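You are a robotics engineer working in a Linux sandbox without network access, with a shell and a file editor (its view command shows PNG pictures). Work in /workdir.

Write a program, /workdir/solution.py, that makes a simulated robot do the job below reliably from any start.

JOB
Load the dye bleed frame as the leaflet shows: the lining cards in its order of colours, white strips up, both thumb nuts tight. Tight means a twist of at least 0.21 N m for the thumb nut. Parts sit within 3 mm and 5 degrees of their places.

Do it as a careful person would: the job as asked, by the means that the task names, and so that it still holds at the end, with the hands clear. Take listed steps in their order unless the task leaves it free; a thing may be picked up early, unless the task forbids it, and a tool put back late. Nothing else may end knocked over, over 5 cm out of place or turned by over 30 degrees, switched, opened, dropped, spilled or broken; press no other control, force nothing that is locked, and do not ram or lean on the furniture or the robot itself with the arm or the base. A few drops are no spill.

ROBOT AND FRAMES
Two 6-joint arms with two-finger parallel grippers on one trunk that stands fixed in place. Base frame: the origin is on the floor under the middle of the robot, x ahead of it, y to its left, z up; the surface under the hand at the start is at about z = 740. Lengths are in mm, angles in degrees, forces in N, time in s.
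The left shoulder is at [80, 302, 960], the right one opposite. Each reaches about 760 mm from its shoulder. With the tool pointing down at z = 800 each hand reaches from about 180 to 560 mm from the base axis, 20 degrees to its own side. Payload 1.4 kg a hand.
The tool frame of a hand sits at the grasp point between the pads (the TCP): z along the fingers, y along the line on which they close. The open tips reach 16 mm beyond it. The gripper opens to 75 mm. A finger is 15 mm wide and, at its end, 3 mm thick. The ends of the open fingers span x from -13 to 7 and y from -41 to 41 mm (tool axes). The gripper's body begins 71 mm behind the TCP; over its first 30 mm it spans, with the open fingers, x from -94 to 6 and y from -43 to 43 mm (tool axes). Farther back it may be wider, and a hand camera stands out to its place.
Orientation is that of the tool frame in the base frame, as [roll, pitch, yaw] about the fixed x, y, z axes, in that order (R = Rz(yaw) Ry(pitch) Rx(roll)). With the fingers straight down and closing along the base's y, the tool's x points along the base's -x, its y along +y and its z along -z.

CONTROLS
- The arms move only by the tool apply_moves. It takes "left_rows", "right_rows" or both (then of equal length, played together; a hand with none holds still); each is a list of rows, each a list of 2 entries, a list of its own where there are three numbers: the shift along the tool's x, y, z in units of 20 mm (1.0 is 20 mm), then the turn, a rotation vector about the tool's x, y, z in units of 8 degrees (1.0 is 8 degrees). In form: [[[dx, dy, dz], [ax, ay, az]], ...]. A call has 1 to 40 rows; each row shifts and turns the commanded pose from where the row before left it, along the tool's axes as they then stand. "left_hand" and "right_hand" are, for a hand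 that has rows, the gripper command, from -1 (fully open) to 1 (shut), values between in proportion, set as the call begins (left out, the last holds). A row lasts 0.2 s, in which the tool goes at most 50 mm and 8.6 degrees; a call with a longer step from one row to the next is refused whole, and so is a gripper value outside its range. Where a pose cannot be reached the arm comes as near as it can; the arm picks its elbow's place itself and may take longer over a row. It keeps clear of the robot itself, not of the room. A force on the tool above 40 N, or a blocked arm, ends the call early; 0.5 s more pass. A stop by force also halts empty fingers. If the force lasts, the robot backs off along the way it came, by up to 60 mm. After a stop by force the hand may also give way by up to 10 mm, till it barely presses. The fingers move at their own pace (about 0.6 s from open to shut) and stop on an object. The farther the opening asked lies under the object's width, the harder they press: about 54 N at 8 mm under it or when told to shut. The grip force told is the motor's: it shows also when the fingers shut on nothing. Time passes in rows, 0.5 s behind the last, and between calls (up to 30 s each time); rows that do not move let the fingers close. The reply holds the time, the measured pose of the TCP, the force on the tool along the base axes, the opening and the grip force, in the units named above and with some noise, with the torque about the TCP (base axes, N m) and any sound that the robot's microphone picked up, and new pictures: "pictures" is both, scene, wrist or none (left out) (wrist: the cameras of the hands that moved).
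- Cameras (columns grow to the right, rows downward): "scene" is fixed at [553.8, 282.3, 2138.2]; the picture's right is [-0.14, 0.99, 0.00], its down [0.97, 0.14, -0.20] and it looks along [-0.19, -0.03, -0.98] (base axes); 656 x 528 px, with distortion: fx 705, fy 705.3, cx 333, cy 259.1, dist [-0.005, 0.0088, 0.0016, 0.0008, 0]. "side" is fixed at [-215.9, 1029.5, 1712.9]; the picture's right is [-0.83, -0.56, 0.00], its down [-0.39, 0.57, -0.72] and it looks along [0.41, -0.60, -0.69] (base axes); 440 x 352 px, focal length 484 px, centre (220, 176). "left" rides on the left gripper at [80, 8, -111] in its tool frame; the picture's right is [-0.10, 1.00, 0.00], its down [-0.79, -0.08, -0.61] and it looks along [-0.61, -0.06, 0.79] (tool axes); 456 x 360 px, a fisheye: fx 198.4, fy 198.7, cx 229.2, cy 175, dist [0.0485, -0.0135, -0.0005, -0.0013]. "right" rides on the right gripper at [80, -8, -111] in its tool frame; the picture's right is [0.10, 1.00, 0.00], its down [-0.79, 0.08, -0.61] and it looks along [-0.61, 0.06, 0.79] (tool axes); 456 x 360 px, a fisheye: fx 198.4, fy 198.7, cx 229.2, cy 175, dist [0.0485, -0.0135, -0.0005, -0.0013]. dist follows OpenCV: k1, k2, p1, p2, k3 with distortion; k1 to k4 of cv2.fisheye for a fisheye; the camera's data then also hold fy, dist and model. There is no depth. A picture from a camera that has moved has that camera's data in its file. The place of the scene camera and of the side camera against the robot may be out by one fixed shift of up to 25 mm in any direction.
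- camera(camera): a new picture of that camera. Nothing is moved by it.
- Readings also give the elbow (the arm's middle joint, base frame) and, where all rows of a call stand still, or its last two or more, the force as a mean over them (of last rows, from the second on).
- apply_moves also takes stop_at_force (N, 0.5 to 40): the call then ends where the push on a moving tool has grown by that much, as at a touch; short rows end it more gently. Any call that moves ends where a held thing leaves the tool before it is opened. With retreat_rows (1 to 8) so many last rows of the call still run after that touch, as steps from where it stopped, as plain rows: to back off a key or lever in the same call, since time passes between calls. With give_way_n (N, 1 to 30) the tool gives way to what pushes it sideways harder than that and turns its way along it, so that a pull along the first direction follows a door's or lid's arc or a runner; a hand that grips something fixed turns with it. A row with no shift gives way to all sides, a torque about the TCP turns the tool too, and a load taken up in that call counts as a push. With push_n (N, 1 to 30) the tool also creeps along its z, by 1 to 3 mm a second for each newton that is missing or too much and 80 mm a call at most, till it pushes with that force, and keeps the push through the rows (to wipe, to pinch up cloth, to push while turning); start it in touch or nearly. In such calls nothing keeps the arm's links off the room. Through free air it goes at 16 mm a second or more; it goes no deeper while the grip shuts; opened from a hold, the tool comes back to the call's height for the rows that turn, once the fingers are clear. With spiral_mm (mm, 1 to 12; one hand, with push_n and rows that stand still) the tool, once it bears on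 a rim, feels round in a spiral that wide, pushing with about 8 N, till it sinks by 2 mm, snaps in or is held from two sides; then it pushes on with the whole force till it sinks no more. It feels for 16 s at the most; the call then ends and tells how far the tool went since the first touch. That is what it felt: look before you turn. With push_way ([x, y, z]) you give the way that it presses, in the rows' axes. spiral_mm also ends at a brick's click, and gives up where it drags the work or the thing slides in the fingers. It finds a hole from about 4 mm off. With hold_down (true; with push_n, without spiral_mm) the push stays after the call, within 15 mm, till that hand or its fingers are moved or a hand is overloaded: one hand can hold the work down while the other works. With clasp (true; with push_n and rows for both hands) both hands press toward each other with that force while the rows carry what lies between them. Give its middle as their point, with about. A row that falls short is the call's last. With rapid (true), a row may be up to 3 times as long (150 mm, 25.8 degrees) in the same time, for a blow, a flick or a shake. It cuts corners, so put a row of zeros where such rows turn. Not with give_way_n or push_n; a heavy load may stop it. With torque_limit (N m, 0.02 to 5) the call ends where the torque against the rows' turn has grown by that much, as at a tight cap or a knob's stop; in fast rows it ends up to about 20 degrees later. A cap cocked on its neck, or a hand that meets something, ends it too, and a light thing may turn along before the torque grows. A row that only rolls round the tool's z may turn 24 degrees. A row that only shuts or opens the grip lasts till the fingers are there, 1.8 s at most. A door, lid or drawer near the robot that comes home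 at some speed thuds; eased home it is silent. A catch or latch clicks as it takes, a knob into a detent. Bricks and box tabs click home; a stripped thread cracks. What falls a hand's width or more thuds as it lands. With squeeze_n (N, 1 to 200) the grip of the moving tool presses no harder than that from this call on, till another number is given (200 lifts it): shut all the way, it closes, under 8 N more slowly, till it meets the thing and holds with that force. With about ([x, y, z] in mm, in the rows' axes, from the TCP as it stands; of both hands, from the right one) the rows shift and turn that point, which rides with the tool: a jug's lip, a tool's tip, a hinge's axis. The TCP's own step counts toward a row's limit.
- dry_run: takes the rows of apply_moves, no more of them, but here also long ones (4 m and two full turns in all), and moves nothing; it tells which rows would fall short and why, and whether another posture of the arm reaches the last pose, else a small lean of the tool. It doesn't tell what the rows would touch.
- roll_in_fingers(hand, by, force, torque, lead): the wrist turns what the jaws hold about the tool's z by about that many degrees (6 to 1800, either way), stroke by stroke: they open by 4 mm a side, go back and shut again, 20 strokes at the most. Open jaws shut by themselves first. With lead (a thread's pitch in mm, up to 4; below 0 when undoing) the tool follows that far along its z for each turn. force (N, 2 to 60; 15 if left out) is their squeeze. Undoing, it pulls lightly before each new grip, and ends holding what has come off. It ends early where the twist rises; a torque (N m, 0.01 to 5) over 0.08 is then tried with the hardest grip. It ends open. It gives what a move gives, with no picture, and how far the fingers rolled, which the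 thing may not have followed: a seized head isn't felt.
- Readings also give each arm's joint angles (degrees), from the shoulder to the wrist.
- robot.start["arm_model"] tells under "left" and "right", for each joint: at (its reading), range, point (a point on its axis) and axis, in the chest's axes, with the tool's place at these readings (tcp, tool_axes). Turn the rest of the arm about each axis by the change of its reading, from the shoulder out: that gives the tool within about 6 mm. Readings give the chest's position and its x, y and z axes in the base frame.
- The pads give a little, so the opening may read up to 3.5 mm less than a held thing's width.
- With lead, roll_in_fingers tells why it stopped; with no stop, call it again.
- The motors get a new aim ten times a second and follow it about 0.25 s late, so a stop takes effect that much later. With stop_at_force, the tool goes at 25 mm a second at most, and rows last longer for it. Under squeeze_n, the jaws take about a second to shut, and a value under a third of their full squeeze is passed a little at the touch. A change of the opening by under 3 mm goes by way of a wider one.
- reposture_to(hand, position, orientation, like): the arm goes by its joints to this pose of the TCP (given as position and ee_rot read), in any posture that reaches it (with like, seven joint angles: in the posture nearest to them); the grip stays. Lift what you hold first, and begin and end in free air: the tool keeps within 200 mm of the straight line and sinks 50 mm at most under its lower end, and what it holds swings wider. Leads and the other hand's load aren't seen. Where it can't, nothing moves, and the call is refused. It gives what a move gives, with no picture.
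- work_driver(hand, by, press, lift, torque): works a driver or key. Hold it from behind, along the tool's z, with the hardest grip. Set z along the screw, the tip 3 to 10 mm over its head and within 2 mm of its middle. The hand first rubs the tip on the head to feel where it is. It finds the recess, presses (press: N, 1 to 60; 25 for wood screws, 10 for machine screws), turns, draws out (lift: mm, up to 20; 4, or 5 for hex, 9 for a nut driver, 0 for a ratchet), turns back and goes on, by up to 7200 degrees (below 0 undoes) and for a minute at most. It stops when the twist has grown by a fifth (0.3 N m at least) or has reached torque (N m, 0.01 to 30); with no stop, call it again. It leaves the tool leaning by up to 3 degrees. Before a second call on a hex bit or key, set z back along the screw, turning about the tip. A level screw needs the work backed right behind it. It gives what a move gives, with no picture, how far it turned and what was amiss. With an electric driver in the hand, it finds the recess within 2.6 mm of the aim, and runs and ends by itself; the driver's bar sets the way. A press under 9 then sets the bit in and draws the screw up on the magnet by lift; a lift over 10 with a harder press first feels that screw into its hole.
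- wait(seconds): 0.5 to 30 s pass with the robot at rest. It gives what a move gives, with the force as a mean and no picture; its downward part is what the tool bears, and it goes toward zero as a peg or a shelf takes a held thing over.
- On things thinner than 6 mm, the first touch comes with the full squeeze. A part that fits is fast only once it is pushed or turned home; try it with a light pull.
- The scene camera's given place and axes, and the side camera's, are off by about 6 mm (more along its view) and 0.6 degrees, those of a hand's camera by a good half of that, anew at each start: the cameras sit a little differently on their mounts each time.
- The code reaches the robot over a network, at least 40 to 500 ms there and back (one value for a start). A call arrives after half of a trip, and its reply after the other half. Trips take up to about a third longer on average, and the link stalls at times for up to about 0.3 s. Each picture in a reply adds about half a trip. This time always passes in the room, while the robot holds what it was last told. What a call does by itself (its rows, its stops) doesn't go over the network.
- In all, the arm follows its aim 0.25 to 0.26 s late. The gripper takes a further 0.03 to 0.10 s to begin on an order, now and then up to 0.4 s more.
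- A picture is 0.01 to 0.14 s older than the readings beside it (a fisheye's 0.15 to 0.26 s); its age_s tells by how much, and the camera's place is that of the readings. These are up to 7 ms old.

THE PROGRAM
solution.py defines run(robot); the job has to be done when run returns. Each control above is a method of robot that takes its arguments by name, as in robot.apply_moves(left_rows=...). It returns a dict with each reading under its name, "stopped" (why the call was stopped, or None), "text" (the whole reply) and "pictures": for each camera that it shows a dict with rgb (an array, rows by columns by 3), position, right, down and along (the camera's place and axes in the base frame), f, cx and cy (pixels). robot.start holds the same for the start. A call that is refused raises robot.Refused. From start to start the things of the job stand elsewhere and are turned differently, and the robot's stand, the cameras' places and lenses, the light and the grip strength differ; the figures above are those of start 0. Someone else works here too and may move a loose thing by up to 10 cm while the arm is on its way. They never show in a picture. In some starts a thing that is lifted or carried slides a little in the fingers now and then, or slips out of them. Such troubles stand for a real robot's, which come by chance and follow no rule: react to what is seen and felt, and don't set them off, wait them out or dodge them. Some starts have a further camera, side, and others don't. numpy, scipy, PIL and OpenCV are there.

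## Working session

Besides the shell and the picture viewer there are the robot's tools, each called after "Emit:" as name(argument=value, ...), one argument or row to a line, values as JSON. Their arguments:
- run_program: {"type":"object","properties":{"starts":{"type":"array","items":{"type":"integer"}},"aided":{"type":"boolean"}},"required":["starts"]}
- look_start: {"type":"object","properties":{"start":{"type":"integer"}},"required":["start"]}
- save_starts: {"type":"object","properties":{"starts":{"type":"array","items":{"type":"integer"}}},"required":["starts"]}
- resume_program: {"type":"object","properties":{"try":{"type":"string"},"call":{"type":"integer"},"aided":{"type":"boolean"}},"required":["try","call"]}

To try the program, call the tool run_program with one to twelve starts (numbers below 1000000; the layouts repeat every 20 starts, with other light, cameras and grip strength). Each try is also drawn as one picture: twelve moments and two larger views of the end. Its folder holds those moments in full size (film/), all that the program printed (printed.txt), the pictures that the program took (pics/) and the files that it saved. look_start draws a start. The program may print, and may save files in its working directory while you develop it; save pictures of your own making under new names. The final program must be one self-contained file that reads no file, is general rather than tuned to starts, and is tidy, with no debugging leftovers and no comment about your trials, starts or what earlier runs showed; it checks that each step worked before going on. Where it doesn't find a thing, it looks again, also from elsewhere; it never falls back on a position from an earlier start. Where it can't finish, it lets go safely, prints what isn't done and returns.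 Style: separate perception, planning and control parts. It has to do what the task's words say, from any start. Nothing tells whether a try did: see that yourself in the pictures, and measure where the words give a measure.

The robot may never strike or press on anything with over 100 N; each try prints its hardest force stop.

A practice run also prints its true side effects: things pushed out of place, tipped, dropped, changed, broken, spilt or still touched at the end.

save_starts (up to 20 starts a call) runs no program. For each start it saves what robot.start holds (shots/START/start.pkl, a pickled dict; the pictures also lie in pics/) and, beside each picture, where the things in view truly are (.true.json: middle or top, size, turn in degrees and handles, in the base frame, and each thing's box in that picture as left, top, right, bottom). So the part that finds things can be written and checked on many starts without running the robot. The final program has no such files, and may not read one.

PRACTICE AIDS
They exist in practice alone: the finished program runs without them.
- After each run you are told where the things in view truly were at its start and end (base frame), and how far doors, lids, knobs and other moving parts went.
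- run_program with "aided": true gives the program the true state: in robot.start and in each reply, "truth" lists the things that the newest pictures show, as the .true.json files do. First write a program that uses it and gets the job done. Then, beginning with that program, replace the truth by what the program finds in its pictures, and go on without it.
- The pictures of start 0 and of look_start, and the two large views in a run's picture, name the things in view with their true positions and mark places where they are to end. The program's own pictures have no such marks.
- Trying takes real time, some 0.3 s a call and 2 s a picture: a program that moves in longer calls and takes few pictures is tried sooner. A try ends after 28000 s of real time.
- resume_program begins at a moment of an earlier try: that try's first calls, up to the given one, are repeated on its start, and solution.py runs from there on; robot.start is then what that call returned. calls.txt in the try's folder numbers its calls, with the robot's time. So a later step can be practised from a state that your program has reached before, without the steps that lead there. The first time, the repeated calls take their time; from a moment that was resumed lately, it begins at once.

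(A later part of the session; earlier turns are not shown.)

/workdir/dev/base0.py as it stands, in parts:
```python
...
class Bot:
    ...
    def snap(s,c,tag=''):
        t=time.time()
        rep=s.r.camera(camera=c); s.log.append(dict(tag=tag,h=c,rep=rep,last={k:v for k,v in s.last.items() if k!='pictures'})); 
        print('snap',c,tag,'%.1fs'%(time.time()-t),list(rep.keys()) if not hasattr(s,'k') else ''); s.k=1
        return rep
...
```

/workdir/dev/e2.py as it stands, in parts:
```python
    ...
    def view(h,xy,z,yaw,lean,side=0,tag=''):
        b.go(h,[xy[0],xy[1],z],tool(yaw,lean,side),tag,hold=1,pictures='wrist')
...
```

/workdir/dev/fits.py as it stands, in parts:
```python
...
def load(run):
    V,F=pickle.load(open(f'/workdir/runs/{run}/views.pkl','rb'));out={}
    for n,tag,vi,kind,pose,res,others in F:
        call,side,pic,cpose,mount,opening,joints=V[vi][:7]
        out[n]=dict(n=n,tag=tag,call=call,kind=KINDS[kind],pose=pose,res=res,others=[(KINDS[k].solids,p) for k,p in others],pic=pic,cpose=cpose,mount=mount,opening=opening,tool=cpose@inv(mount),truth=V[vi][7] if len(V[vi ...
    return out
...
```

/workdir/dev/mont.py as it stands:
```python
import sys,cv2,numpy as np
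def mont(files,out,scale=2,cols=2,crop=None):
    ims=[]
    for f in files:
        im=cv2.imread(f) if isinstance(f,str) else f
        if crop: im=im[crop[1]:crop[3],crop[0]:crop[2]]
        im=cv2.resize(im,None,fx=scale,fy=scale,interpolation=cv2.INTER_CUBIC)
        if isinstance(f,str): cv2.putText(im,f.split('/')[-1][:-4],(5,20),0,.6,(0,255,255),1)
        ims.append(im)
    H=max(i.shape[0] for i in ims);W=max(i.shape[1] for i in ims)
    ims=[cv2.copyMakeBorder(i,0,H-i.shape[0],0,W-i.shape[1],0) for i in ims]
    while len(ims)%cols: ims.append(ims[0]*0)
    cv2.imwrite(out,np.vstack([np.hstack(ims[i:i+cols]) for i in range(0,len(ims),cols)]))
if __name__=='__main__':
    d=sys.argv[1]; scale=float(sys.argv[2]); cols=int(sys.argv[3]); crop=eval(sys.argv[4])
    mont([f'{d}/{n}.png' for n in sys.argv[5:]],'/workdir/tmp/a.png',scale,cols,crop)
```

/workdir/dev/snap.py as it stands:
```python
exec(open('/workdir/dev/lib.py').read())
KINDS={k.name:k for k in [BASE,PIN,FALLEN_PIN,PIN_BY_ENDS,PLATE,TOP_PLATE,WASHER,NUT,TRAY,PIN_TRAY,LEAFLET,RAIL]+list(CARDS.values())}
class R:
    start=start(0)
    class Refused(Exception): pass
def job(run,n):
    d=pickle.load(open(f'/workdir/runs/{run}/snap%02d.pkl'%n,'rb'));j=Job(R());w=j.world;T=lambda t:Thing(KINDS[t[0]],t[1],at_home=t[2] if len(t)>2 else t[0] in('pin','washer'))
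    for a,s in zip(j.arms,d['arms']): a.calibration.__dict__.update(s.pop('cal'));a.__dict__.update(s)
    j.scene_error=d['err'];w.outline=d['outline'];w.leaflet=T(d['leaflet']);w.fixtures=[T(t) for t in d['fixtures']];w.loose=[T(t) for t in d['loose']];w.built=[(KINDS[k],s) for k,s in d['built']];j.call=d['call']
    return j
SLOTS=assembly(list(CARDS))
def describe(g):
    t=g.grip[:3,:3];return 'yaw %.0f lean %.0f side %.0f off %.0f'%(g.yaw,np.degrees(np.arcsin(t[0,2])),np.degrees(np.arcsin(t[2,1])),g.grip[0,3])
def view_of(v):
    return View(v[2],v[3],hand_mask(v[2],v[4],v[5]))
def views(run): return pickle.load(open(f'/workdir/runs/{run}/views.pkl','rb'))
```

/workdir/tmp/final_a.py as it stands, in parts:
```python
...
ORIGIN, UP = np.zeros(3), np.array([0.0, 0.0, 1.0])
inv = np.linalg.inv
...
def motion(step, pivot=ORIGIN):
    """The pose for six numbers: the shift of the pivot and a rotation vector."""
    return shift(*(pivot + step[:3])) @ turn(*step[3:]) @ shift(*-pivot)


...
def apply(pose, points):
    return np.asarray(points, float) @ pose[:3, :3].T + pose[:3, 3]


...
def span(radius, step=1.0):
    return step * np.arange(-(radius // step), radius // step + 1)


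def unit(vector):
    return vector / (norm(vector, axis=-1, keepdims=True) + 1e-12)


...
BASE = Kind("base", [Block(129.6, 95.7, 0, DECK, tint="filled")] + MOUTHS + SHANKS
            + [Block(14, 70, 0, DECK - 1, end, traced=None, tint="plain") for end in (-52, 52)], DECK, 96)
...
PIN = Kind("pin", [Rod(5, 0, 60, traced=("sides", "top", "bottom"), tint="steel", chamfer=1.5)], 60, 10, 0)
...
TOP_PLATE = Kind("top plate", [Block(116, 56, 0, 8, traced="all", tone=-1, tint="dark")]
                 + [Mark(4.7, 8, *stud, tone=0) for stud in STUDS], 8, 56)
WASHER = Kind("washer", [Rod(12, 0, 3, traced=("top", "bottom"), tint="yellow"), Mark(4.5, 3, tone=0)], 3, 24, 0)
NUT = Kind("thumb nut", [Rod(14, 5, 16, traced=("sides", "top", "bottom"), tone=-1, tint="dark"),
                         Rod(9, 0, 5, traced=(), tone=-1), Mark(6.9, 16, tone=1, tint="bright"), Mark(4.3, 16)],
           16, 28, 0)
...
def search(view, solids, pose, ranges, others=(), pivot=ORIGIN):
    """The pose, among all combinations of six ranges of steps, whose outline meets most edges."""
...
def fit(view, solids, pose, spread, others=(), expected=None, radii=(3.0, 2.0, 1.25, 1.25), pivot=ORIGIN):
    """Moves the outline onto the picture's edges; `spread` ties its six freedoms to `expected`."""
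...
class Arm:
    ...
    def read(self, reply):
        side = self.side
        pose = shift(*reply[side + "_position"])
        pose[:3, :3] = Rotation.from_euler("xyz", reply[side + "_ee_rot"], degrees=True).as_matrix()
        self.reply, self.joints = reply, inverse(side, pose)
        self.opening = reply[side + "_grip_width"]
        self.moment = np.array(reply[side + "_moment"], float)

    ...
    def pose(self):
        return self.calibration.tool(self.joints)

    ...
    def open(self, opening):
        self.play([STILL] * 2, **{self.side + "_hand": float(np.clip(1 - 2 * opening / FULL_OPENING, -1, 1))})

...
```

```bash
cd /workdir; sed -n 1,398p src/50_planning.py
```

```text
# ======================================================================================
# Planning: grips, placements, viewpoints and routes that are within reach and clear of things.
# Options are compared by their cost; an option that cannot be done costs infinitely much.
# ======================================================================================

LEAST_MARGIN, LEAST_GAP, ROUTE_GAP = 1.5, 1.0, 15.0
FINGERTIP, MOST_LEAN, STANDING_COST = 15.7, 50.0, 8.0
LEAN_COSTS = {lean: (abs(lean - 14) / 22) ** 3 for lean in range(-10, 41, 5)}
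PARKED = np.array([-85.0, -5.0, 100.0, 75.0, 90.0, 0.0])
SURROUNDINGS = [([Block(1500, 4000, BENCH - 30, BENCH, x=950), Block(256, 874, 783, 848, x=51)]
                 + [Rod(45, 848, 1020, SHOULDER[0], sign * SHOULDER[1]) for sign in (1, -1)], np.eye(4))]


class Handling:
    """How a kind of part is gripped: the fingertips' height over its underside, the most that it may
    be tilted sideways while it is put in, the squeeze, how much wider than it the fingers open, and
    the choice of leans and of places along it."""

    def __init__(self, tips, most_tilt=0.0, squeeze=200.0, spare=15.0, leans=None, offsets=(0.0,)):
        self.tips, self.most_tilt, self.squeeze, self.spare = tips, most_tilt, squeeze, spare
        self.leans, self.offsets = leans or LEAN_COSTS, offsets


HANDLING = {PIN: Handling(39.0), PLATE: Handling(-1.5, 10.0), TOP_PLATE: Handling(0.0, 8.0), WASHER: Handling(-2.5),
            NUT: Handling(6.5), RAIL: Handling(2.0),
            PIN_BY_ENDS: Handling(-0.5, leans={-20: 1.5, -10: 1, 0: 0.5, 15: 0.5, 30: 1}, offsets=span(4.5, 1.5)),
            FALLEN_PIN: Handling(-0.5, spare=9.0, leans={-30: 1.5, -15: 1, 0: 0.3, 15: 0, 30: 0.6, 43: 2},
                                 offsets=(-22.0, -18.0, -9.0, 0.0, 9.0, 22.0)),
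            **{card: Handling(-3.0, 10.0, squeeze=8.0) for card in CARDS.values()}}


class Gate:
    """A height at which a part's underside passes into something, and its corners that must pass."""

    def __init__(self, height, along=0.0, across=0.0):
        self.height, self.across = height, across
        self.corners = np.array([(x, y, 0.0) for x in (along, -along) for y in (across, -across)])


class Slot:
    """A part's seat on the base, and the gates on its way there."""

    def __init__(self, kind, place, height, gates):
        self.kind, self.seat, self.gates = kind, shift(*place, height), gates

    def shape(self, deck):
        return self.kind.solids, deck @ self.seat


def assembly(colours):
    """The slots in the order in which the leaflet fills them."""
    slots, height = [Slot(PIN, hole, HOLE_FLOOR, [Gate(DECK)]) for hole in HOLES], DECK
    between_studs, between_pins = Gate(STUD_TOP, STUDS[0][0]), Gate(PIN_TOP, HOLES[0][0], PLATE.width / 2)
    for kind in [layer for colour in colours for layer in (PLATE, CARDS[colour])] + [PLATE]:
        slots.append(Slot(kind, (0, 0), height, [between_studs, between_pins]))
        height += kind.face
    slots.append(Slot(TOP_PLATE, (0, 0), height, [between_studs]))
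    for kind, beneath in ((WASHER, TOP_PLATE), (NUT, WASHER)):
        height += beneath.face
        slots += [Slot(kind, stud, height, [Gate(STUD_TOP)]) for stud in STUDS]
    return slots


@functools.lru_cache
def hand_spheres(opening):
    """The hand as rows (x, y, z, radius) in the tool frame."""
    levels = [-71.0, -49.0, -30.0, -15.6, -7.0, 12.8, FINGERTIP]
    back, front = [-94, -68.6, -42.7, -29.4, -21.5, -5.3, -4.6], [9, 9, 8.7, 8.5, 8.2, 7.5, 5.8]
    thick = [25, 20, 12, 6.3, 5.4, 3, 3]
    finger = []
    for z in np.r_[FINGERTIP:-40:-3.5, -45:-71:-6]:
        xs, ys = (np.linspace(start, end, int((end - start) / (4 if z > -40 else 8)) + 2) for start, end in (
            (np.interp(z, levels, back), np.interp(z, levels, front)), (0.0, np.interp(z, levels, thick))))
        finger += [(x, opening / 2 + y, z, 0) for x in xs for y in ys if x in xs[[0, -1]] or y in ys[[0, -1]]]
    body = [(x, y, -85, 14) for x in range(-84, 0, 16) for y in span(32, 16)]
    wrist = [(WRIST_IN_TOOL[0], 0, z, 38) for z in range(-120, -260, -25)]
    camera = [(x, 0, -122, 14) for x in range(0, 70, 14)] + [(86, 0, -116, 22)]
    return np.vstack([finger, np.multiply(finger, [1, -1, 1, 1]), body, wrist, camera])


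def part_spheres(kind):
    body = kind.solids[0]
    if kind.is_round:
        return np.array([(0, 0, z, body.radius) for z in np.linspace(min(body.radius, kind.face / 2), kind.face, 8)])
    return (grid(*body.high[:2], 7.0).reshape(-1, 3) + body.top / 2 * UP)[:, [0, 1, 2, 2]]


def moved_spheres(pose, spheres):
    return np.c_[apply(pose, spheres[:, :3]), spheres[:, 3]]


def fingertips(opening):
    return np.array([(x, sign * (opening / 2 + 1.5), FINGERTIP) for x in (5.8, -4.6) for sign in (1, -1)])


def opening_for(kind):
    return min(FULL_OPENING, kind.width + HANDLING[kind].spare)


class Obstacles:
    """The solids of some shapes and of the robot's surroundings, in the base frame."""

    def __init__(self, shapes):
        solids = [(solid, pose) for group, pose in SURROUNDINGS + shapes for solid in group if solid.planes is not None]
        corners = [apply(pose, solid.corners()) for solid, pose in solids]
        self.low, self.high = np.array([c.min(axis=0) for c in corners]), np.array([c.max(axis=0) for c in corners])
        self.planes = [(solid.planes * [1, 1, 1, -1]) @ inv(pose) for solid, pose in solids]

    def gap(self, spheres, pose, above=-np.inf, enough=25.0):
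        """The least distance from the spheres to the solids that reach above some height."""
        points, radii = apply(pose, spheres[:, :3]).T.copy(), spheres[:, 3]
        low, high = (points - radii).min(axis=1) - enough, (points + radii).max(axis=1) + enough
        near = np.all((self.low < high) & (self.high > low), axis=1) & (self.high[:, 2] > above)
        return min([enough] + [((planes[:, :3] @ points + planes[:, 3:]).max(axis=0) - radii).min()
                               for planes in itertools.compress(self.planes, near)])


def strain(arm, poses):
    """The cost of working near the ends of the arm's reach."""
    margin = min(joint_margin(arm.calibration.joints(pose)) for pose in poses)
    return 4 / margin if margin > LEAST_MARGIN else np.inf


def tightness(obstacles, tool, openings, doubt=0.0):
    """The cost of bringing the hand near to things, other than those beneath its fingertips."""
    level = apply(tool, fingertips(openings[0]))[:, 2].min() + 0.6
    gap = min(obstacles.gap(hand_spheres(opening), tool, level) for opening in openings) - doubt
    return 5 / gap if gap > LEAST_GAP else np.inf


def cheapest(options, further, patience=np.inf):
    """The best of (cost, option) pairs; `further` gives an option's remaining cost and its plan."""
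    best = np.inf, None
    for cost, option in sorted(options, key=lambda pair: pair[0]):
        if cost >= best[0] or patience <= 0:
            break
        more, plan = further(*option)
        patience -= more < np.inf
        if cost + more < best[0]:
            best = cost + more, plan
    return best


def yaws_for(kind):
    return np.arange(0.0, 360.0, kind.period or 15.0)


def grip_on(kind, lean, offset=0.0, side=0.0):
    """The tool's pose in the frame of a part that it grips."""
    attitude = pointing(0, lean, side)
    higher_tip = apply(attitude, fingertips(kind.width))[:, 2].reshape(2, 2).min(axis=0).max()
    middle = apply(attitude, [1 + 0.07 * lean, 0, FINGERTIP - 3])
    return shift(offset - middle[0], -middle[1], HANDLING[kind].tips - higher_tip) @ attitude


class Grasp:
    """A way to pick a thing up: the turn of its frame, and the tool's pose in the turned frame."""

    def __init__(self, yaw, grip):
        self.yaw, self.grip = yaw, grip

    def tool(self, thing, world):
        """The tool's pose, and by how much it had to be raised to keep the fingertips off the floor."""
        tool = thing.pose @ turn(z=self.yaw) @ self.grip
        tips, floor = self.footing(tool, thing, world)
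        rise = max(0.0, np.max(BENCH + floor - tips[:, 2] - np.repeat([0.0, 2.5], 4)))
        return shift(z=rise) @ tool, rise

    @staticmethod
    def footing(tool, thing, world):
        """The fingertips, shut and open, and the height of the floor beneath them."""
        tips = apply(tool, np.vstack([fingertips(thing.kind.width), fingertips(opening_for(thing.kind))]))
        return tips, floor_under(tips, world.shapes_near(thing), height_of(thing.pose) + 2)


@functools.lru_cache
def grips_for(kind, plain):
    """Rows (cost, grip, the part's pose in the tool frame if the grip had no sideways tilt)."""
    leans, offsets, sides = HANDLING[kind].leans, HANDLING[kind].offsets, [0.0]
    if kind in LAYERS and not plain:
        offsets, sides = span(8, 8), span(12, 2)
    return [(leans[lean] + abs(offset) / 30 + abs(side) / 8 + (side / 7) ** 2,
             grip_on(kind, lean, offset, side), inv(grip_on(kind, lean, offset)))
            for lean, offset, side in itertools.product(leans, offsets, sides)]


def remembered(cost):
    """A function of a pose that is worked out once for each pose."""
    known = functools.lru_cache(None)(lambda numbers: cost(np.reshape(numbers, (4, 4))))
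    return lambda pose: known(tuple(pose.ravel()))


def plan_grasp(arm, thing, world, onward=lambda held: 0.0, plain=False, obstacles=None):
    """The best grasp, given the `onward` cost of a part's pose in the tool frame: (cost, grasp)."""
    kind, obstacles = thing.kind, obstacles or Obstacles(world.shapes(but=thing))

    def further(grasp):
        tool = thing.pose @ turn(z=grasp.yaw) @ grasp.grip
        cost = strain(arm, [tool, shift(z=22) @ tool])
        if cost < np.inf:
            tool, rise = grasp.tool(thing, world)
            overlap = kind.face - HANDLING[kind].tips - rise
            cost += 3 / overlap if overlap > 2.2 else np.inf
            cost += 3 * (rise > 0 and np.ptp(grasp.footing(tool, thing, world)[1]) > 1)
            cost += tightness(obstacles, tool, [kind.width, opening_for(kind)])
        return cost, grasp

    return cheapest([(cost + onward(held), (Grasp(yaw, grip),)) for cost, grip, held in grips_for(kind, plain)
                     for yaw in yaws_for(kind)], further)


class Placement:
    """A way to put a held part in: its attitude on the seat, and the height of its release."""

    def __init__(self, attitude, drop):
        self.attitude, self.drop = attitude, drop


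def plan_placement(arm, kind, held, seat, rise, obstacles, most=0.0):
    """The best placement of a part that comes down from `rise` mm above, tilted by so much at most."""
    options = []
    lowest = np.vstack([apply(inv(held), fingertips(kind.width))] + [solid.corners() for solid in kind.solids])
    for yaw, side in itertools.product(yaws_for(kind), span(most, 2)):
        attitude = turn(z=yaw) @ turn(x=side)
        tool, drop = seat @ attitude @ inv(held), 0.5 - apply(attitude, lowest)[:, 2].min()
        cost = abs(side) / (most + 1) * 3 + strain(arm, [shift(z=drop) @ tool, shift(z=rise + drop) @ tool])
        options.append((cost, (attitude, tool, drop)))

    def further(attitude, tool, least):
        return cheapest([(0.15 * extra, (least + extra,)) for extra in (0, 2, 4, 6, 8, 11)], lambda drop: (
            tightness(obstacles, shift(z=drop) @ tool, [kind.width + 8]), Placement(attitude, drop)))

    return cheapest(options, further)


def plan_filling(arm, slot, held, world, obstacles):
    seat = world.base.pose @ slot.seat
    return plan_placement(arm, slot.kind, held, seat, slot.gates[0].height + 6 - height_of(seat),
                          obstacles, HANDLING[slot.kind].most_tilt)


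def filling_cost(arm, slot, kind, world):
    """The cost of filling a slot with a kind of part, as a function of its pose in the tool frame.
    A fallen pin that cannot go in as it is held can still be stood on the bench and gripped anew."""
    obstacles = Obstacles(world.shapes())

    def cost(held):
        if kind is not FALLEN_PIN:
            return plan_filling(arm, slot, held, world, obstacles)[0]
        if abs(inv(held)[0, 3]) < 15 or tilt_of(stood_up(held)) < 180 - MOST_LEAN:
            return np.inf
        return min(plan_filling(arm, slot, stood_up(held), world, obstacles)[0], STANDING_COST)

    return remembered(cost)


def distance_from(arm, pose):
    return norm(pose[:2, 3] - mirrored(arm.side, shift(*SHOULDER))[:2, 3])


def resting_places(kind, world, carrier, taker, onward, count=25):
    """Free places on the bench or on rails from which `taker` can go on with a part: (cost, (seat,))."""
    obstacles, body = Obstacles(world.shapes()), part_spheres(kind)
    spots = [(shift(*point), np.arange(0.0, 180.0, 180.0 if kind.is_round else 22.5), 1.0)
             for point in (BENCH_MIDDLE + grid(*BENCH_EXTENT, 20.0)).reshape(-1, 3)
             if depth_within(world.outline, point) > kind.solids[0].reach + 12]
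    spots += [(tray.pose @ shift(along, row, RAIL_TOP), [0.0], 0.0) for tray in world.trays for row in TRAY_ROWS
              for along in span(92 - kind.solids[0].reach, 20) if tray.kind is TRAY and kind in LAYERS]
    options, places, core = [], [], np.array([[0, 0, 2, kind.width / 2]])
    for spot_pose, yaws, cost in spots:
        far = np.array([distance_from(arm, spot_pose) for arm in (carrier, taker)])
        if far.max() < 630 and obstacles.gap(core, spot_pose, spot_pose[2, 3] + 1) > 8:
            options += [(cost + np.sum(((far - 360) / 170) ** 4), spot_pose @ turn(z=yaw)) for yaw in yaws]
    for cost, seat in sorted(options, key=lambda option: option[0]):
        room = obstacles.gap(body, seat, seat[2, 3] + 1)
        if room > 8 and len(places) < count:
            cost += 12 / room + plan_grasp(taker, Thing(kind, seat), world, onward, True, obstacles)[0]
            places += [(cost, (seat,))] * bool(cost < np.inf)
    return places


def plan_rest(arm, kind, held, places, obstacles):
    """Where and how to put a held part down: (cost, (seat, placement))."""
    def further(seat):
        cost, placement = plan_placement(arm, kind, held, seat, 15, obstacles)
        return cost, (seat, placement)

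    return cheapest(places, further, patience=6)


class Relay:
    """A way to take a part to one of some places, gripped as a `kind` whose frame is `turned`."""

    def __init__(self, carrier, thing, world, places, kind, turned):
        self.carrier, self.kind, self.pose = carrier, kind, thing.pose @ turned
        self.places = [(cost, (seat @ turned,)) for cost, (seat,) in places]
        obstacles = Obstacles(world.shapes(but=thing))
        self.onward = remembered(lambda held: plan_rest(carrier, kind, held, self.places, obstacles)[0] / 2)
        self.cost = plan_grasp(carrier, Thing(kind, self.pose), world, self.onward, obstacles=obstacles)[0]


def plan_relay(carriers, taker, thing, world, onward):
    """The best way to take a part to where `taker` can pick it up well, or None."""
    ways = [(thing.kind, np.eye(4))] + [(PIN_BY_ENDS, turn(z=90))] * (thing.kind is FALLEN_PIN)
    relays = []
    for carrier in carriers:
        places = resting_places(thing.kind, world, carrier, taker, onward)
        relays += [Relay(carrier, thing, world, places, *way) for way in ways]
    best = min(relays, key=lambda relay: relay.cost)
    return best if best.cost < np.inf else None


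def ways_nearer(arm, thing):
    """Shifts that bring a thing nearer to an arm, the best first."""
    inward = np.r_[unit(mirrored(arm.side, shift(*SHOULDER))[:2, 3] - thing.pose[:2, 3]), 0]
    return [apply(turn(z=angle), length * inward) for length in (70, 50) for angle in (0, 15, -15, 30, -30, 45, -45)]


def plan_slide(arm, tray, ways, world):
    """How to slide a tray by the first of some shifts that has room: (rail, grasp, shift), or None."""
    riders = [tray] + world.lying_on(tray)
    others = Obstacles([shape for shape in world.shapes() if not any(shape[1] is rider.pose for rider in riders)])
    rim = np.insert(tray.kind.solids[0].outline(1000 * UP)[::4, :3], 3, 0, axis=1)
    free = [way for way in ways
            if all(others.gap(rim, shift(*share * way) @ tray.pose, BENCH + 1) > 5 for share in (0.35, 0.7, 1.0))]
    obstacles = Obstacles(world.shapes(but=tray))

    def further(rail):
        cost, grasp = plan_grasp(arm, rail, world, plain=True, obstacles=obstacles)
        if grasp:
            cost += strain(arm, [shift(*free[0]) @ grasp.tool(rail, world)[0]])
        return cost, (rail, grasp, free[0])

    rails = [(np.hypot(along, across / 3) / 40, (Thing(RAIL, tray.pose @ shift(along, across, TRAY_FLOOR)),))
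             for along in span(75, 25) for across in RAILS]
    return cheapest(rails, further)[1] if free else None


def viewpoint(arm, target, yaw, lean, distance, obstacles):
    """Joint angles for a look at a point, tipped outward as far as reach requires; or None."""
    outward = target[:2] - mirrored(arm.side, shift(*SHOULDER))[:2, 3]
    facing = shift(*target) @ turn(z=np.degrees(np.arctan2(outward[1], outward[0])))
    for tip in range(0, 55, 5):
        tool = facing @ turn(y=-tip) @ pointing(yaw, lean) @ shift(-10, 0, -distance)
        joints = arm.calibration.joints(tool)
        if joint_margin(joints) > 2 * LEAST_MARGIN and obstacles.gap(hand_spheres(FULL_OPENING), tool) > 20:
            return joints
    return None


def raised(arm, joints, rise):
    """Joint angles that lift the tool: straight up if it reaches there, else by the shoulder."""
    tool = arm.calibration.tool(joints)
    upright = arm.calibration.joints(shift(z=rise) @ tool)
    if joint_margin(upright) > min(LEAST_MARGIN, joint_margin(joints)) - 1e-3:
        return upright
    return joints + np.eye(6)[1] * rise / arm.calibration.effects(joints, tool[:3, 3])[2, 1]


def plan_route(arm, goal, spheres, obstacles):
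    """Joint angles, one for each row, that lead to the goal at the lowest level that is clear."""
    ends = [arm.joints, goal]
    tools = [arm.calibration.tool(joints) for joints in ends]
    heights = [np.min(apply(tool, spheres[:, :3])[:, 2] - spheres[:, 3]) - BENCH for tool in tools]
    gaps = np.array([obstacles.gap(spheres, tool) for tool in tools])
    best_slack, best = -np.inf, None
    for level in (0, 40, 65, 90, 115, 145, 190, 250):
        first, last = (raised(arm, joints, max(0.0, level - height)) for joints, height in zip(ends, heights))
        path, slack = [], np.inf
        for start, end in ((ends[0], first), (first, last), (last, goal)):
            length = norm((arm.calibration.tool(end) - arm.calibration.tool(start))[:3, 3])
            rows = int(np.ceil(max(length / 28, np.abs(end - start).max() / 5.5) - 0.01))
            path += list(np.linspace(start, end, rows + 1)[1:])
        for joints in path[:-1]:
            tool = arm.calibration.tool(joints)
            wanted = np.min(gaps - 1.5 + 0.15 * norm([(tool - end)[:3, 3] for end in tools], axis=1))
            slack = min(slack, obstacles.gap(spheres, tool) - min(ROUTE_GAP, wanted))
            if slack < best_slack:
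                break
        if slack > best_slack:
            best_slack, best = slack, path or [goal]
        if slack >= 0:
            break
    return best


def plan_stroke(arm, nut, world):
    """The best stroke about a nut with a given pose: (cost, (grip, first turn, last turn))."""
    obstacles, strokes = Obstacles([world.leaflet.shape]), []
    for cost, grip, _ in grips_for(NUT, True):
        tools = [nut @ turn(z=yaw) @ grip for yaw in range(0, 360, 5)]
        costs = 2 * [strain(arm, [tool, shift(z=25) @ tool]) + tightness(obstacles, tool, [opening_for(NUT)], 5)
                     for tool in tools]
        strokes += [(cost + 60 / length + max(costs[last:last + length + 1]), (grip, 5.0 * (last + length), 5.0 * last))
                    for length in range(8, 41, 4) for last in range(len(tools))]
    return min(strokes, key=lambda stroke: stroke[0])
```

```bash
cd /workdir; cat dev/lib.py | head -20; cat > dev/framefit.py <<'EOF'
import sys,re
exec(open('/workdir/dev/snap.py').read())
np.set_printoptions(precision=2,suppress=True,linewidth=200)
def slots_of(run):
    out={};n=None
    for l in open(f'/workdir/runs/{run}/out.txt'):
        m=re.search(r'=== FILL (\d+)',l)
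        if m:n=int(m.group(1))
        m=re.search(r' v(\d{3})\s*$',l)
        if m: out[int(m.group(1))]=n
    return out
if __name__=='__main__':
  import collections
  S=collections.defaultdict(list)
  for run in sys.argv[1:]:
    V,F=views(run);so=slots_of(run)
    for i,f in enumerate(F):
        if f[3]=='base' and i+1<len(F) and F[i+1][1]=='held' and so.get(f[0]) is not None:
            n=so[f[0]];view=view_of(V[f[2]]);held=(KINDS[F[i+1][3]].solids,F[i+1][4])
            others=[(s.kind.solids,f[5]@s.seat) for s in SLOTS[:n]]+[held]
            r=fit(view,BASE.solids,f[5],[6,6,2,.5,.5,4],others,radii=(1.25,))
            if r.information is None: continue
            C=np.linalg.inv(r.information+np.diag(1/np.square([6,6,2,.5,.5,4])))
            p=np.r_[SLOTS[n].seat[:2,3],SLOTS[n].gates[-1].height]
            J=np.column_stack([(apply(motion(s,ORIGIN),p)-p)/.01 for s in .01*np.eye(6)])
            S[n].append(np.sqrt(np.diag(J@C@J.T)))
  for n in sorted(S): print(n,SLOTS[n].kind.name,len(S[n]),'median',np.median(S[n],0),'90%',np.percentile(S[n],90,0),'max',np.max(S[n],0))
EOF
python3 dev/framefit.py $(cd runs; ls -d 032_*)
```

```text
import pickle,time,glob,json,sys
for f in sorted(glob.glob('/workdir/src/[1-7]*.py')): exec(compile(open(f).read(),f,'exec'))
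np.set_printoptions(precision=2,suppress=True,linewidth=200)
sys.path.insert(0,'/workdir/dev')
from mont import mont
def rpose(s,h):
    P=shift(*s[h+'_position']);P[:3,:3]=Rotation.from_euler('xyz',s[h+'_ee_rot'],degrees=True).as_matrix();return P
def start(i): return pickle.load(open(f'/workdir/shots/{i}/start.pkl','rb'))
def draw(view,items,s=3,others=(),im=None,box=None):
    if im is None: im=cv2.resize(view.rgb[:,:,::-1],None,fx=s,fy=s,interpolation=cv2.INTER_CUBIC)
    allp=[]
    for solids,pose in items:
        o=visible_outline(view,solids,pose,[x for x in list(items)+list(others) if x[1] is not pose])
        for (u,v),t in zip(view.project(apply(pose,o[:,:3])),o[:,6]):
            allp.append((u,v));cv2.circle(im,(int(round(((u+.5)*s-.5)*4)),int(round(((v+.5)*s-.5)*4))),3,{0:(0,0,255),1:(255,0,255),-1:(0,255,0)}[int(t)],-1,cv2.LINE_AA,2)
    if box is not None and allp:
        c=((np.min(allp,0)+np.max(allp,0))/2*s).astype(int);im=cv2.getRectSubPix(im,(box[0],box[1]),(float(c[0]),float(c[1])))
    return im
def campose(p):
    P=np.eye(4);P[:3,:]=np.c_[p['right'],p['down'],p['along'],p['position']];return P
0 pin 18 median [0.07 0.06 0.2 ] 90% [0.1  0.17 0.25] max [0.17 0.17 0.42]
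1 pin 14 median [0.08 0.06 0.2 ] 90% [0.09 0.07 0.22] max [0.1  0.08 0.23]
2 pin 14 median [0.07 0.09 0.2 ] 90% [0.13 0.15 0.35] max [0.15 0.16 0.44]
3 pin 13 median [0.07 0.06 0.18] 90% [0.18 0.07 0.2 ] max [0.27 0.07 0.22]
4 plate 133 median [0.25 0.09 0.31] 90% [0.28 0.13 0.36] max [0.32 0.16 0.41]
5 red card 99 median [0.24 0.08 0.29] 90% [0.28 0.1  0.36] max [0.3  0.11 0.39]
6 plate 122 median [0.24 0.08 0.31] 90% [0.29 0.12 0.38] max [0.34 0.13 0.46]
7 green card 108 median [0.24 0.08 0.31] 90% [0.28 0.1  0.36] max [0.31 0.11 0.4 ]
8 plate 102 median [0.25 0.08 0.31] 90% [0.29 0.11 0.37] max [0.32 0.13 0.42]
9 yellow card 123 median [0.24 0.08 0.31] 90% [0.29 0.11 0.37] max [0.31 0.15 0.44]
10 plate 102 median [0.25 0.08 0.31] 90% [0.3  0.12 0.39] max [0.32 0.14 0.42]
11 purple card 97 median [0.23 0.08 0.29] 90% [0.28 0.11 0.36] max [0.32 0.12 0.41]
12 plate 91 median [0.25 0.08 0.32] 90% [0.29 0.11 0.38] max [0.32 0.13 0.41]
13 top plate 58 median [0.43 0.15 0.36] 90% [0.49 0.22 0.41] max [0.5  0.29 0.43]
14 washer 52 median [0.27 0.31 0.4 ] 90% [0.38 0.5  0.55] max [0.43 0.54 0.66]
15 washer 48 median [0.32 0.3  0.38] 90% [0.46 0.52 0.51] max [0.47 0.58 0.61]
16 thumb nut 71 median [0.27 0.33 0.36] 90% [0.34 0.43 0.45] max [0.45 0.5  0.61]
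17 thumb nut 88 median [0.56 0.43 0.4 ] 90% [4.33 0.54 0.45] max [6.02 0.73 0.55]
```

```bash
cd /workdir; cat > dev/framefit2.py <<'EOF'
import sys
A=sys.argv[1:];sys.argv=sys.argv[:1];__name__='x'
exec(open('/workdir/dev/framefit.py').read())
class Placed:
    def __init__(s,solid,offset):
        s.solid,s.offset=solid,offset
        s.planes=None if solid.planes is None else np.c_[solid.planes[:,:3],solid.planes@np.r_[offset,1]]
    def outline(s,eye): return s.solid.outline(eye-s.offset)+np.r_[s.offset,0,0,0,0]
def model(n,kinds): return BASE.solids+[Placed(so,s.seat[:3,3]) for s in SLOTS[:n] if s.kind in kinds for so in s.kind.solids]
MODELS={'base':[],'+top':[TOP_PLATE],'+top+w':[TOP_PLATE,WASHER],'+top+w+n':[TOP_PLATE,WASHER,NUT],'all':[TOP_PLATE,WASHER,NUT,PIN]}
rows=[]
for run in A:
    V,F=views(run);so=slots_of(run);L=open(f'/workdir/runs/{run}/out.txt').read().split('\n')
    byv={f[0]:i for i,f in enumerate(F)}
    for k,l in enumerate(L):
        if ('passed' in l or 'CAUGHT' in l) and 'thumb nut' in l:
            vs=[int(re.search(r' v(\d{3})',x).group(1)) for x in L[max(0,k-14):k] if 'level base' in x][-2:]
            out=[]
            for v in vs:
                i=byv[v];f=F[i];n=so[v];view=view_of(V[f[2]]);held=(NUT.solids,F[i+1][5]);o=[]
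                for name,kinds in MODELS.items():
                    M=model(n,kinds);others=[(s.kind.solids,f[5]@s.seat) for s in SLOTS[:n] if s.kind not in kinds]+[held]
                    p=f[5] if not kinds else search(view,M,f[5],[span(14,1),span(2),[0],[0],[0],[0]],others)
                    r=fit(view,M,p,[6,6,2,.5,.5,4],others)
                    rel=inv(r.pose)@held[1];d=rel[:3,3]-[*SLOTS[n].seat[:2,3],0]
                    e=apply(inv(r.pose),view.pose[:3,3])[:2]-SLOTS[n].seat[:2,3];e=unit(e)
                    o.append([d[:2]@e,d[:2]@[-e[1],e[0]],d[2],r.support])
                out.append(o)
            rows.append((run,n,'passed' in l,np.array(out)))
            print(run[-4:],n,'P' if 'passed' in l else 'c',' | '.join('%4.1f %4.1f >%4.1f %4.1f %4.1f'%(*a[:2],*b[:3]) for a,b in zip(out[0],out[-1])),flush=True)
pickle.dump(rows,open('/workdir/tmp/nutrows.pkl','wb'))
EOF
python3 dev/framefit2.py $(cd runs; ls -d 032_*)
```

```text
6000 16 P -1.4  0.3 > 0.0  0.1 79.4 | -0.8 -0.2 > 0.5  0.1 79.5 | -0.7 -0.1 > 0.8  0.1 79.8 | -0.7 -0.1 > 0.8  0.1 79.8 | -0.7 -0.1 > 0.7  0.1 79.7
6000 17 c -5.5 -0.1 > 2.7 -0.0 87.7 | -13.7 -0.1 >-10.6 -0.6 87.5 | -12.7 -0.0 >-9.7 -0.5 87.9 | -12.9 -0.0 >-9.9 -0.5 87.7 | -13.0  0.0 >-10.0 -0.5 87.7
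6000 17 c -1.7  0.8 > 8.0 -0.0 87.4 | -2.4 -0.4 >-4.9 -0.7 87.2 | -2.2 -0.3 >-3.9 -0.7 87.7 | -1.1 -0.4 >-3.8 -0.7 87.7 | -1.1 -0.3 >-3.8 -0.7 87.7
6000 17 P -1.4 -0.2 >-4.9 -1.4 82.2 | -16.1 -1.6 >-16.1 -1.5 82.4 | -15.5 -1.6 >-15.3 -1.5 82.7 | -15.5 -1.6 >-15.6 -1.5 82.6 | -15.6 -1.5 >-15.7 -1.5 82.5
6001 16 c -1.8 -0.3 > 0.4  0.8 86.5 | -2.1  0.6 >-0.2  0.3 86.5 | -1.9  0.5 >-0.2  0.2 86.2 | -1.9  0.5 >-0.2  0.2 86.2 | -1.9  0.5 >-0.3  0.1 86.1
6001 16 P -1.1 -0.4 > 1.2  0.6 79.9 | -1.2  0.5 > 1.3  0.4 80.1 | -1.0  0.4 > 0.9  0.2 79.8 | -1.0  0.4 > 0.9  0.2 79.8 | -1.0  0.4 > 0.8  0.2 79.7
6001 17 c -2.0  0.2 >-2.5 -0.1 86.6 | -1.8 -0.8 >-2.2 -0.6 86.9 | -1.9 -1.2 >-2.3 -1.2 86.8 | -1.8 -1.1 >-2.5 -1.2 86.6 | -2.1 -1.0 >-2.8 -1.1 86.5
6001 17 P -0.7 -0.5 > 0.5  0.3 79.6 | -1.4  0.1 > 0.4  0.5 80.0 | -1.4 -0.2 > 0.3  0.1 80.0 | -1.7 -0.2 > 0.2  0.1 79.8 | -1.8 -0.1 > 0.1  0.2 79.8
6002 16 c -0.2 -0.5 >-1.3 -0.5 87.7 | -1.3 -0.1 >-3.5  2.4 86.5 | -1.2 -0.3 >-2.1 -0.3 88.1 | -1.2 -0.3 >-2.1 -0.3 88.1 | -1.1 -0.4 >-2.0 -0.3 88.1
6002 16 c -0.8 -0.4 > 0.4  0.1 86.2 | -3.0  2.7 >-1.2  2.4 85.0 | -1.7  0.1 > 0.2 -0.1 86.7 | -1.7  0.1 > 0.2 -0.1 86.7 | -1.6  0.0 > 0.3 -0.1 86.7
6002 16 c -1.8 -0.5 >-2.2  0.1 87.6 | -4.0  2.7 >-4.1  2.8 86.3 | -2.7 -0.0 >-2.8  0.2 88.0 | -2.7 -0.0 >-2.8  0.2 88.0 | -2.7  0.0 >-2.7  0.1 88.0
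6002 16 P  1.1 -0.3 > 1.6 -0.0 79.7 | -1.0  2.3 > 1.1 -0.0 80.3 |  0.4 -0.2 > 1.2 -0.1 80.3 |  0.4 -0.2 > 1.2 -0.1 80.3 |  0.5 -0.3 > 1.3 -0.2 80.3
6002 17 P -0.7  0.1 > 0.4 -0.2 82.7 | -1.5  0.4 >-0.3 -0.0 83.1 | -1.2  0.4 >-0.1 -0.0 82.8 | -1.3  0.4 >-0.2 -0.0 82.6 | -1.3  0.4 >-0.2 -0.1 82.7
6006 16 P -0.9  0.1 > 1.3  0.5 79.7 | -1.1 -2.5 > 0.7 -1.5 80.3 | -1.1 -2.5 > 0.8 -1.4 80.4 | -1.1 -2.5 > 0.8 -1.4 80.4 | -1.1 -2.3 > 1.6  0.1 80.3
6006 17 P -0.9  0.2 > 1.4 -0.0 79.4 | -2.5 -1.4 >-0.2 -1.5 78.2 | -2.5 -1.4 >-0.2 -1.5 78.1 | -0.8  0.6 > 1.4  0.2 79.8 | -0.9  0.4 > 1.3  0.0 79.6
6010 16 P -1.6  0.0 > 0.0  0.8 78.7 | -1.6 -1.4 >-0.4 -0.3 79.5 | -1.5 -1.1 >-0.3 -0.3 79.3 | -1.5 -1.1 >-0.3 -0.3 79.3 | -1.5 -1.1 >-0.1 -0.3 79.4
6010 17 P -1.6  0.7 > 0.6  0.1 81.6 | -2.3 -0.4 >-0.1 -1.1 81.4 | -2.2 -0.3 >-0.0 -1.0 81.4 | -1.8  0.2 > 0.5 -0.2 81.6 | -1.6  0.7 > 1.0  0.6 82.5
6011 16 P -0.9 -0.1 > 0.3  0.5 79.8 | -0.4 -0.7 >-0.9 -2.3 80.5 | -0.4 -0.9 > 1.0 -0.1 79.2 | -0.4 -0.9 > 1.0 -0.1 79.2 | -0.4 -0.9 > 0.9 -0.2 79.1
6011 17 c -2.1 -0.3 >-0.3 -0.5 85.4 | -1.9  0.2 > 0.0 -0.0 85.7 | -1.8  0.3 > 0.1  0.2 85.7 | -2.3  0.6 >-0.3  0.5 85.4 | -2.4  0.7 >-0.4  0.6 85.3
6011 17 P -1.1  0.2 > 0.9 -0.4 79.0 | -0.7  0.5 > 1.0 -0.2 79.2 | -0.6  0.7 > 1.0 -0.1 79.2 | -1.2  0.9 > 0.6  0.2 78.9 | -1.3  1.0 > 0.5  0.2 78.8
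6015 16 P -1.8  0.3 > 0.3  0.1 79.2 | -1.6 -0.8 > 0.6 -0.3 79.6 | -1.0 -0.6 > 0.9 -0.1 79.8 | -1.0 -0.6 > 0.9 -0.1 79.8 | -1.0 -0.5 > 0.9 -0.1 79.7
6015 17 c -0.1  0.4 > 1.5 -0.7 86.0 | -1.3 -1.2 >-0.9 -1.8 86.0 | -0.6 -1.1 >-0.3 -1.7 86.2 | -0.4 -1.0 >-0.1 -1.7 86.3 | -0.6 -1.0 >-0.3 -1.6 86.3
6015 17 P -3.6 -2.5 > 0.6  0.1 79.6 | -3.4 -1.0 > 0.6 -0.6 79.4 | -2.8 -0.9 > 1.3 -0.5 79.5 | -2.6 -0.8 > 1.5 -0.5 79.6 | -3.0 -0.7 > 1.1 -0.4 79.5
6017 16 c -1.3 -0.1 >-2.2 -0.4 87.8 | -1.7 -1.4 >-2.4 -1.5 88.7 | -1.7 -1.4 >-2.2 -1.6 88.4 | -1.7 -1.4 >-2.2 -1.6 88.4 | -1.5 -1.3 >-1.8 -1.3 88.4
6017 16 c -1.0  0.0 > 0.9  0.4 84.5 | -1.5 -1.1 > 0.4 -1.0 85.0 | -1.3 -1.1 > 0.8 -1.1 84.9 | -1.3 -1.1 > 0.8 -1.1 84.9 | -1.0 -0.8 > 1.1 -0.7 85.0
6017 16 c -1.8  0.2 >-2.8  0.7 88.5 | -2.4 -0.5 >-3.1 -0.4 88.9 | -2.2 -0.5 >-3.0 -0.5 88.8 | -2.2 -0.5 >-3.0 -0.5 88.8 | -1.9 -0.1 >-2.3 -0.0 88.7
6017 16 P -0.2  0.4 > 1.0  0.9 79.5 | -0.8 -0.9 > 0.3 -0.7 80.4 | -0.6 -1.0 > 0.4 -0.8 80.2 | -0.6 -1.0 > 0.4 -0.8 80.2 | -0.4 -0.8 > 0.6 -0.5 80.3
6017 17 c -1.0  0.0 > 0.2  0.2 86.0 | -2.7 -0.7 >-1.4 -1.7 85.2 | -2.7 -0.7 >-1.4 -1.7 85.1 | -1.4  0.5 > 0.1 -0.2 86.0 | -0.7  1.3 > 0.5  0.2 86.7
6017 17 c -0.8  0.6 >-2.3  0.1 87.3 | -2.4 -1.4 >-3.8 -1.5 86.7 | -2.3 -1.4 >-3.7 -1.5 86.6 | -0.9 -0.2 >-2.2 -0.0 87.6 | -0.3  0.5 >-1.9  0.4 88.0
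6017 17 c -2.3 -0.8 >-2.4  0.3 87.4 | -3.7 -1.8 >-4.0 -1.8 87.0 | -3.7 -1.7 >-3.9 -1.7 86.9 | -2.5 -0.6 >-2.7 -0.7 87.6 | -1.9  0.2 >-2.2  0.0 88.2
6017 17 P -0.3  0.2 > 1.6  0.2 79.6 | -1.8 -1.4 > 0.1 -1.8 79.0 | -1.7 -1.3 > 0.7 -0.6 79.9 | -0.3 -0.0 > 1.6 -0.2 80.3 |  0.1  0.4 > 1.7 -0.1 79.9
6018 16 c -1.3 -0.2 >-0.0  0.7 87.0 | -3.2 -0.3 >-1.6 -0.2 87.0 | -3.1 -0.3 >-1.6 -0.2 87.0 | -3.1 -0.3 >-1.6 -0.2 87.0 | -2.0  0.4 >-0.4  0.5 88.1
6018 16 P -0.7  0.1 > 1.3  0.4 79.9 | -2.6 -0.1 >-0.1 -0.5 80.1 | -2.6 -0.1 >-0.1 -0.4 80.0 | -2.6 -0.1 >-0.1 -0.4 80.0 | -1.5  0.6 > 0.8  0.2 80.8
6018 17 P -1.4 -0.1 > 0.5  0.0 79.1 | -1.5 -0.5 > 0.8 -1.0 80.4 | -1.4 -0.4 > 0.8 -1.0 80.3 | -1.7  0.2 > 0.4 -0.1 79.2 | -1.6  0.6 > 0.5  0.0 79.2
6019 16 P -1.4 -0.3 >-0.5 -0.3 83.0 | -1.6 -2.2 >-0.7 -1.6 81.9 | -1.6 -2.2 >-0.7 -1.6 81.9 | -1.6 -2.2 >-0.7 -1.6 81.9 | -1.7 -2.2 >-0.9 -1.6 81.5
6019 17 P -1.2 -0.3 > 0.2  0.2 81.2 | -1.8 -2.6 >-0.3 -1.7 80.4 | -1.7 -2.5 >-0.3 -1.7 80.5 | -0.8 -0.3 > 0.7  0.4 81.5 | -1.9 -1.5 > 0.4 -0.2 81.0
```

```bash
cd /workdir; sed -i "s/^MODELS=.*/MODELS={'base':[],'w+n':[WASHER,NUT],'n':[NUT],'p+w+n':[PIN,WASHER,NUT],'p':[PIN]}/" dev/framefit2.py; python3 dev/framefit2.py $(cd runs; ls -d 032_*) | grep " P \|6000"; python3 - <<'EOF'
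import pickle,numpy as np
np.set_printoptions(precision=2,suppress=True,linewidth=200)
rows=pickle.load(open('/workdir/tmp/nutrows.pkl','rb'))
for n in (16,17):
    a=np.array([r[3][-1] for r in rows if r[2] and r[1]==n and not (r[0].endswith('6000') and n==17)])
    print(n,'mean',a.mean(0).tolist().__repr__()[:0],'\n',np.c_[a.mean(0),a.std(0)])
EOF
python3 - <<'EOF'
import glob,re,collections
S=collections.defaultdict(lambda:[0,0])
for f in sorted(glob.glob('/workdir/runs/0[23]*/out.txt')):
    if int(f.split('/')[3][:3])<26: continue
    k=0;kind=None
    for l in open(f):
        m=re.search(r'=== FILL (\d+) (.*)',l)
        if m: k=0;kind=m.group(2).split()[-1] if 'top' not in m.group(2) else 'top'
        if 'CAUGHT' in l or 'NOT DOWN' in l: S[kind,k][1]+=1;k+=1
        if 'let go at' in l and kind: S[kind,k][0]+=1
for k in sorted(S): print(k,S[k])
EOF
```

```text
6000 16 P -1.4  0.3 > 0.0  0.1 79.4 | -1.0 -0.0 > 0.4  0.1 79.5 | -1.4  0.3 > 0.0  0.1 79.4 | -0.9 -0.0 > 0.4  0.0 79.5 | -1.4  0.1 > 0.1 -0.2 79.3
6000 17 c -5.5 -0.1 > 2.7 -0.0 87.7 | -13.0  0.2 >-10.0 -0.4 87.3 | -13.0  0.2 >-10.0 -0.3 87.8 | -13.0  0.2 >-10.1 -0.4 87.4 | -13.3  0.2 >-10.1 -0.1 87.9
6000 17 c -1.7  0.8 > 8.0 -0.0 87.4 | -1.0 -0.2 >-3.8 -0.5 87.3 | -1.1 -0.1 >-3.8 -0.3 87.5 | -1.2 -0.2 >-3.9 -0.5 87.4 | -1.5 -0.1 >-4.1 -0.7 87.7
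6000 17 P -1.4 -0.2 >-4.9 -1.4 82.2 | -15.6 -1.4 >-15.6 -1.4 82.2 | -15.6 -1.0 >-15.6 -1.1 82.5 | -15.7 -1.2 >-15.7 -1.4 82.3 | -15.8 -0.9 >-15.8 -1.1 82.5
6001 16 P -1.1 -0.4 > 1.2  0.6 79.9 | -1.0  0.3 > 0.8  0.2 79.5 | -1.1 -0.4 > 1.2  0.6 79.9 | -0.9  0.3 > 0.6  0.2 79.3 | -1.0  0.3 > 0.5  0.2 79.0
6001 17 P -0.7 -0.5 > 0.5  0.3 79.6 | -1.7 -0.1 > 0.0  0.1 79.5 | -1.3  0.4 > 0.6  0.7 79.8 | -1.8 -0.0 > 0.0  0.2 79.5 | -1.7  0.1 > 0.1  0.3 79.4
6002 16 P  1.1 -0.3 > 1.6 -0.0 79.7 |  0.4 -0.2 > 1.2 -0.1 80.1 |  1.1 -0.3 > 1.6 -0.0 79.7 |  0.5 -0.3 > 1.3 -0.2 79.9 |  1.0 -0.3 > 1.7 -0.2 80.1
6002 17 P -0.7  0.1 > 0.4 -0.2 82.7 | -0.9  0.4 > 0.2  0.2 82.3 | -0.9  0.3 > 0.1 -0.1 82.5 | -1.0  0.5 > 0.2  0.1 82.4 | -0.9  0.3 > 0.1 -0.1 83.0
6006 16 P -0.9  0.1 > 1.3  0.5 79.7 | -0.6  0.1 > 1.3  0.4 79.7 | -0.9  0.1 > 1.3  0.5 79.7 | -0.1  0.1 > 1.3  0.5 79.7 | -0.4  0.1 > 1.3  0.6 79.7
6006 17 P -0.9  0.2 > 1.4 -0.0 79.4 | -0.8  0.5 > 1.2  0.0 79.3 | -0.9  0.2 > 1.2 -0.1 79.3 | -0.9  0.3 > 1.2 -0.1 79.3 | -1.4 -0.0 > 0.7 -0.2 79.3
6010 16 P -1.6  0.0 > 0.0  0.8 78.7 | -1.4 -0.7 >-0.1  0.5 78.9 | -1.6  0.0 > 0.0  0.8 78.7 | -1.5 -0.7 >-0.2  0.5 78.7 | -1.7 -0.1 >-0.2  0.6 78.5
6010 17 P -1.6  0.7 > 0.6  0.1 81.6 | -1.7  0.3 > 0.6 -0.3 81.3 | -1.5  0.6 > 0.6 -0.2 81.4 | -1.6  0.5 > 0.6 -0.3 81.4 | -2.0  1.1 > 0.1 -0.1 81.5
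6011 16 P -0.9 -0.1 > 0.3  0.5 79.8 | -0.9 -0.7 > 0.6  0.1 79.9 | -0.9 -0.1 > 0.3  0.5 79.8 | -0.9 -0.7 > 0.4  0.2 79.9 | -0.9 -0.3 >-1.4 -0.8 78.8
6011 17 P -1.1  0.2 > 0.9 -0.4 79.0 | -1.6  0.8 > 0.3  0.1 78.5 | -1.6  0.7 > 0.2  0.0 78.5 | -1.5  0.9 > 0.3  0.1 78.5 | -2.4  0.1 >-0.6 -0.8 78.2
6015 16 P -1.8  0.3 > 0.3  0.1 79.2 | -1.2 -0.2 > 0.8  0.2 79.4 | -1.8  0.3 > 0.3  0.1 79.2 | -1.2 -0.2 > 0.7  0.2 79.2 | -1.8  0.2 > 0.3  0.2 79.0
6015 17 P -3.6 -2.5 > 0.6  0.1 79.6 | -2.7 -0.5 > 1.4 -0.0 79.5 | -2.7 -0.1 > 1.4  0.3 79.5 | -3.0 -0.4 > 1.2  0.2 79.6 | -3.7 -0.4 > 0.7  0.2 79.4
6017 16 P -0.2  0.4 > 1.0  0.9 79.5 |  0.2 -0.0 > 1.0  0.5 79.4 | -0.2  0.4 > 1.0  0.9 79.5 |  0.2 -0.1 > 1.0  0.3 79.5 | -0.3  0.1 > 0.8  0.4 79.7
6017 17 P -0.3  0.2 > 1.6  0.2 79.6 | -0.3  0.1 > 1.6 -0.2 79.2 | -0.2  0.2 > 1.7 -0.0 79.6 | -0.1  0.2 > 1.7 -0.1 79.6 | -0.3  0.4 > 1.3 -0.2 79.9
6018 16 P -0.7  0.1 > 1.3  0.4 79.9 | -1.0  0.3 > 1.1  0.1 80.0 | -0.7  0.1 > 1.3  0.4 79.9 | -0.9  0.4 > 1.2  0.0 80.0 | -0.8  0.5 > 1.4  0.1 80.1
6018 17 P -1.4 -0.1 > 0.5  0.0 79.1 | -1.4  0.6 > 0.6  0.1 79.0 | -1.6  0.6 > 0.6  0.0 79.1 | -1.3  0.7 > 0.6  0.1 79.0 | -1.2  0.8 > 0.7  0.1 79.1
6019 16 P -1.4 -0.3 >-0.5 -0.3 83.0 | -1.6 -0.6 >-0.3 -0.1 82.8 | -1.4 -0.3 >-0.5 -0.3 83.0 | -1.5 -0.7 >-0.4 -0.1 82.7 | -1.6 -0.7 >-0.7 -0.5 82.8
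6019 17 P -1.2 -0.3 > 0.2  0.2 81.2 | -1.1 -0.4 > 0.3  0.3 81.1 | -1.2 -0.5 > 0.3  0.2 81.2 | -1.1 -0.4 >-0.1 -0.0 80.6 | -2.1 -2.3 >-0.5 -1.3 80.9
16 mean  
 [[ 0.64  0.36 79.88  0.94  0.67  0.34  1.1   0.02]
 [ 0.65  0.19 79.91  0.91  0.51  0.2   1.    0.04]
 [ 0.64  0.36 79.88  0.94  0.67  0.34  1.1   0.02]
 [ 0.62  0.17 79.84  0.77  0.56  0.21  1.01  0.07]
 [ 0.38  0.04 79.69  0.77  0.93  0.44  1.17  0.09]]
17 mean  
 [[ 0.73  0.04 80.21  0.99  0.44  0.22  1.22  0.01]
 [ 0.69  0.01 79.97  0.77  0.54  0.17  1.2   0.05]
 [ 0.75  0.1  80.09  0.78  0.54  0.24  1.24  0.06]
 [ 0.64  0.02 80.    0.73  0.58  0.14  1.16  0.09]
 [ 0.3  -0.22 80.06  0.83  0.59  0.48  1.38  0.07]]
('card', 0) [128, 3]
('card', 1) [2, 1]
('card', 2) [0, 1]
('card', 3) [1, 0]
('nut', 0) [19, 33]
('nut', 1) [13, 20]
('nut', 2) [1, 19]
('nut', 3) [17, 2]
('nut', 4) [1, 1]
('nut', 5) [0, 1]
('nut', 6) [1, 0]
('pin', 0) [185, 27]
('pin', 1) [18, 9]
('pin', 2) [3, 6]
('pin', 3) [4, 2]
('pin', 4) [0, 2]
('pin', 5) [1, 1]
('pin', 6) [0, 1]
('pin', 7) [0, 1]
('pin', 8) [0, 1]
('pin', 9) [1, 0]
('plate', 0) [141, 7]
('plate', 1) [4, 3]
('plate', 2) [0, 3]
('plate', 3) [3, 0]
('top', 0) [40, 0]
('washer', 0) [48, 4]
('washer', 1) [2, 2]
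('washer', 2) [0, 2]
('washer', 3) [2, 0]
```

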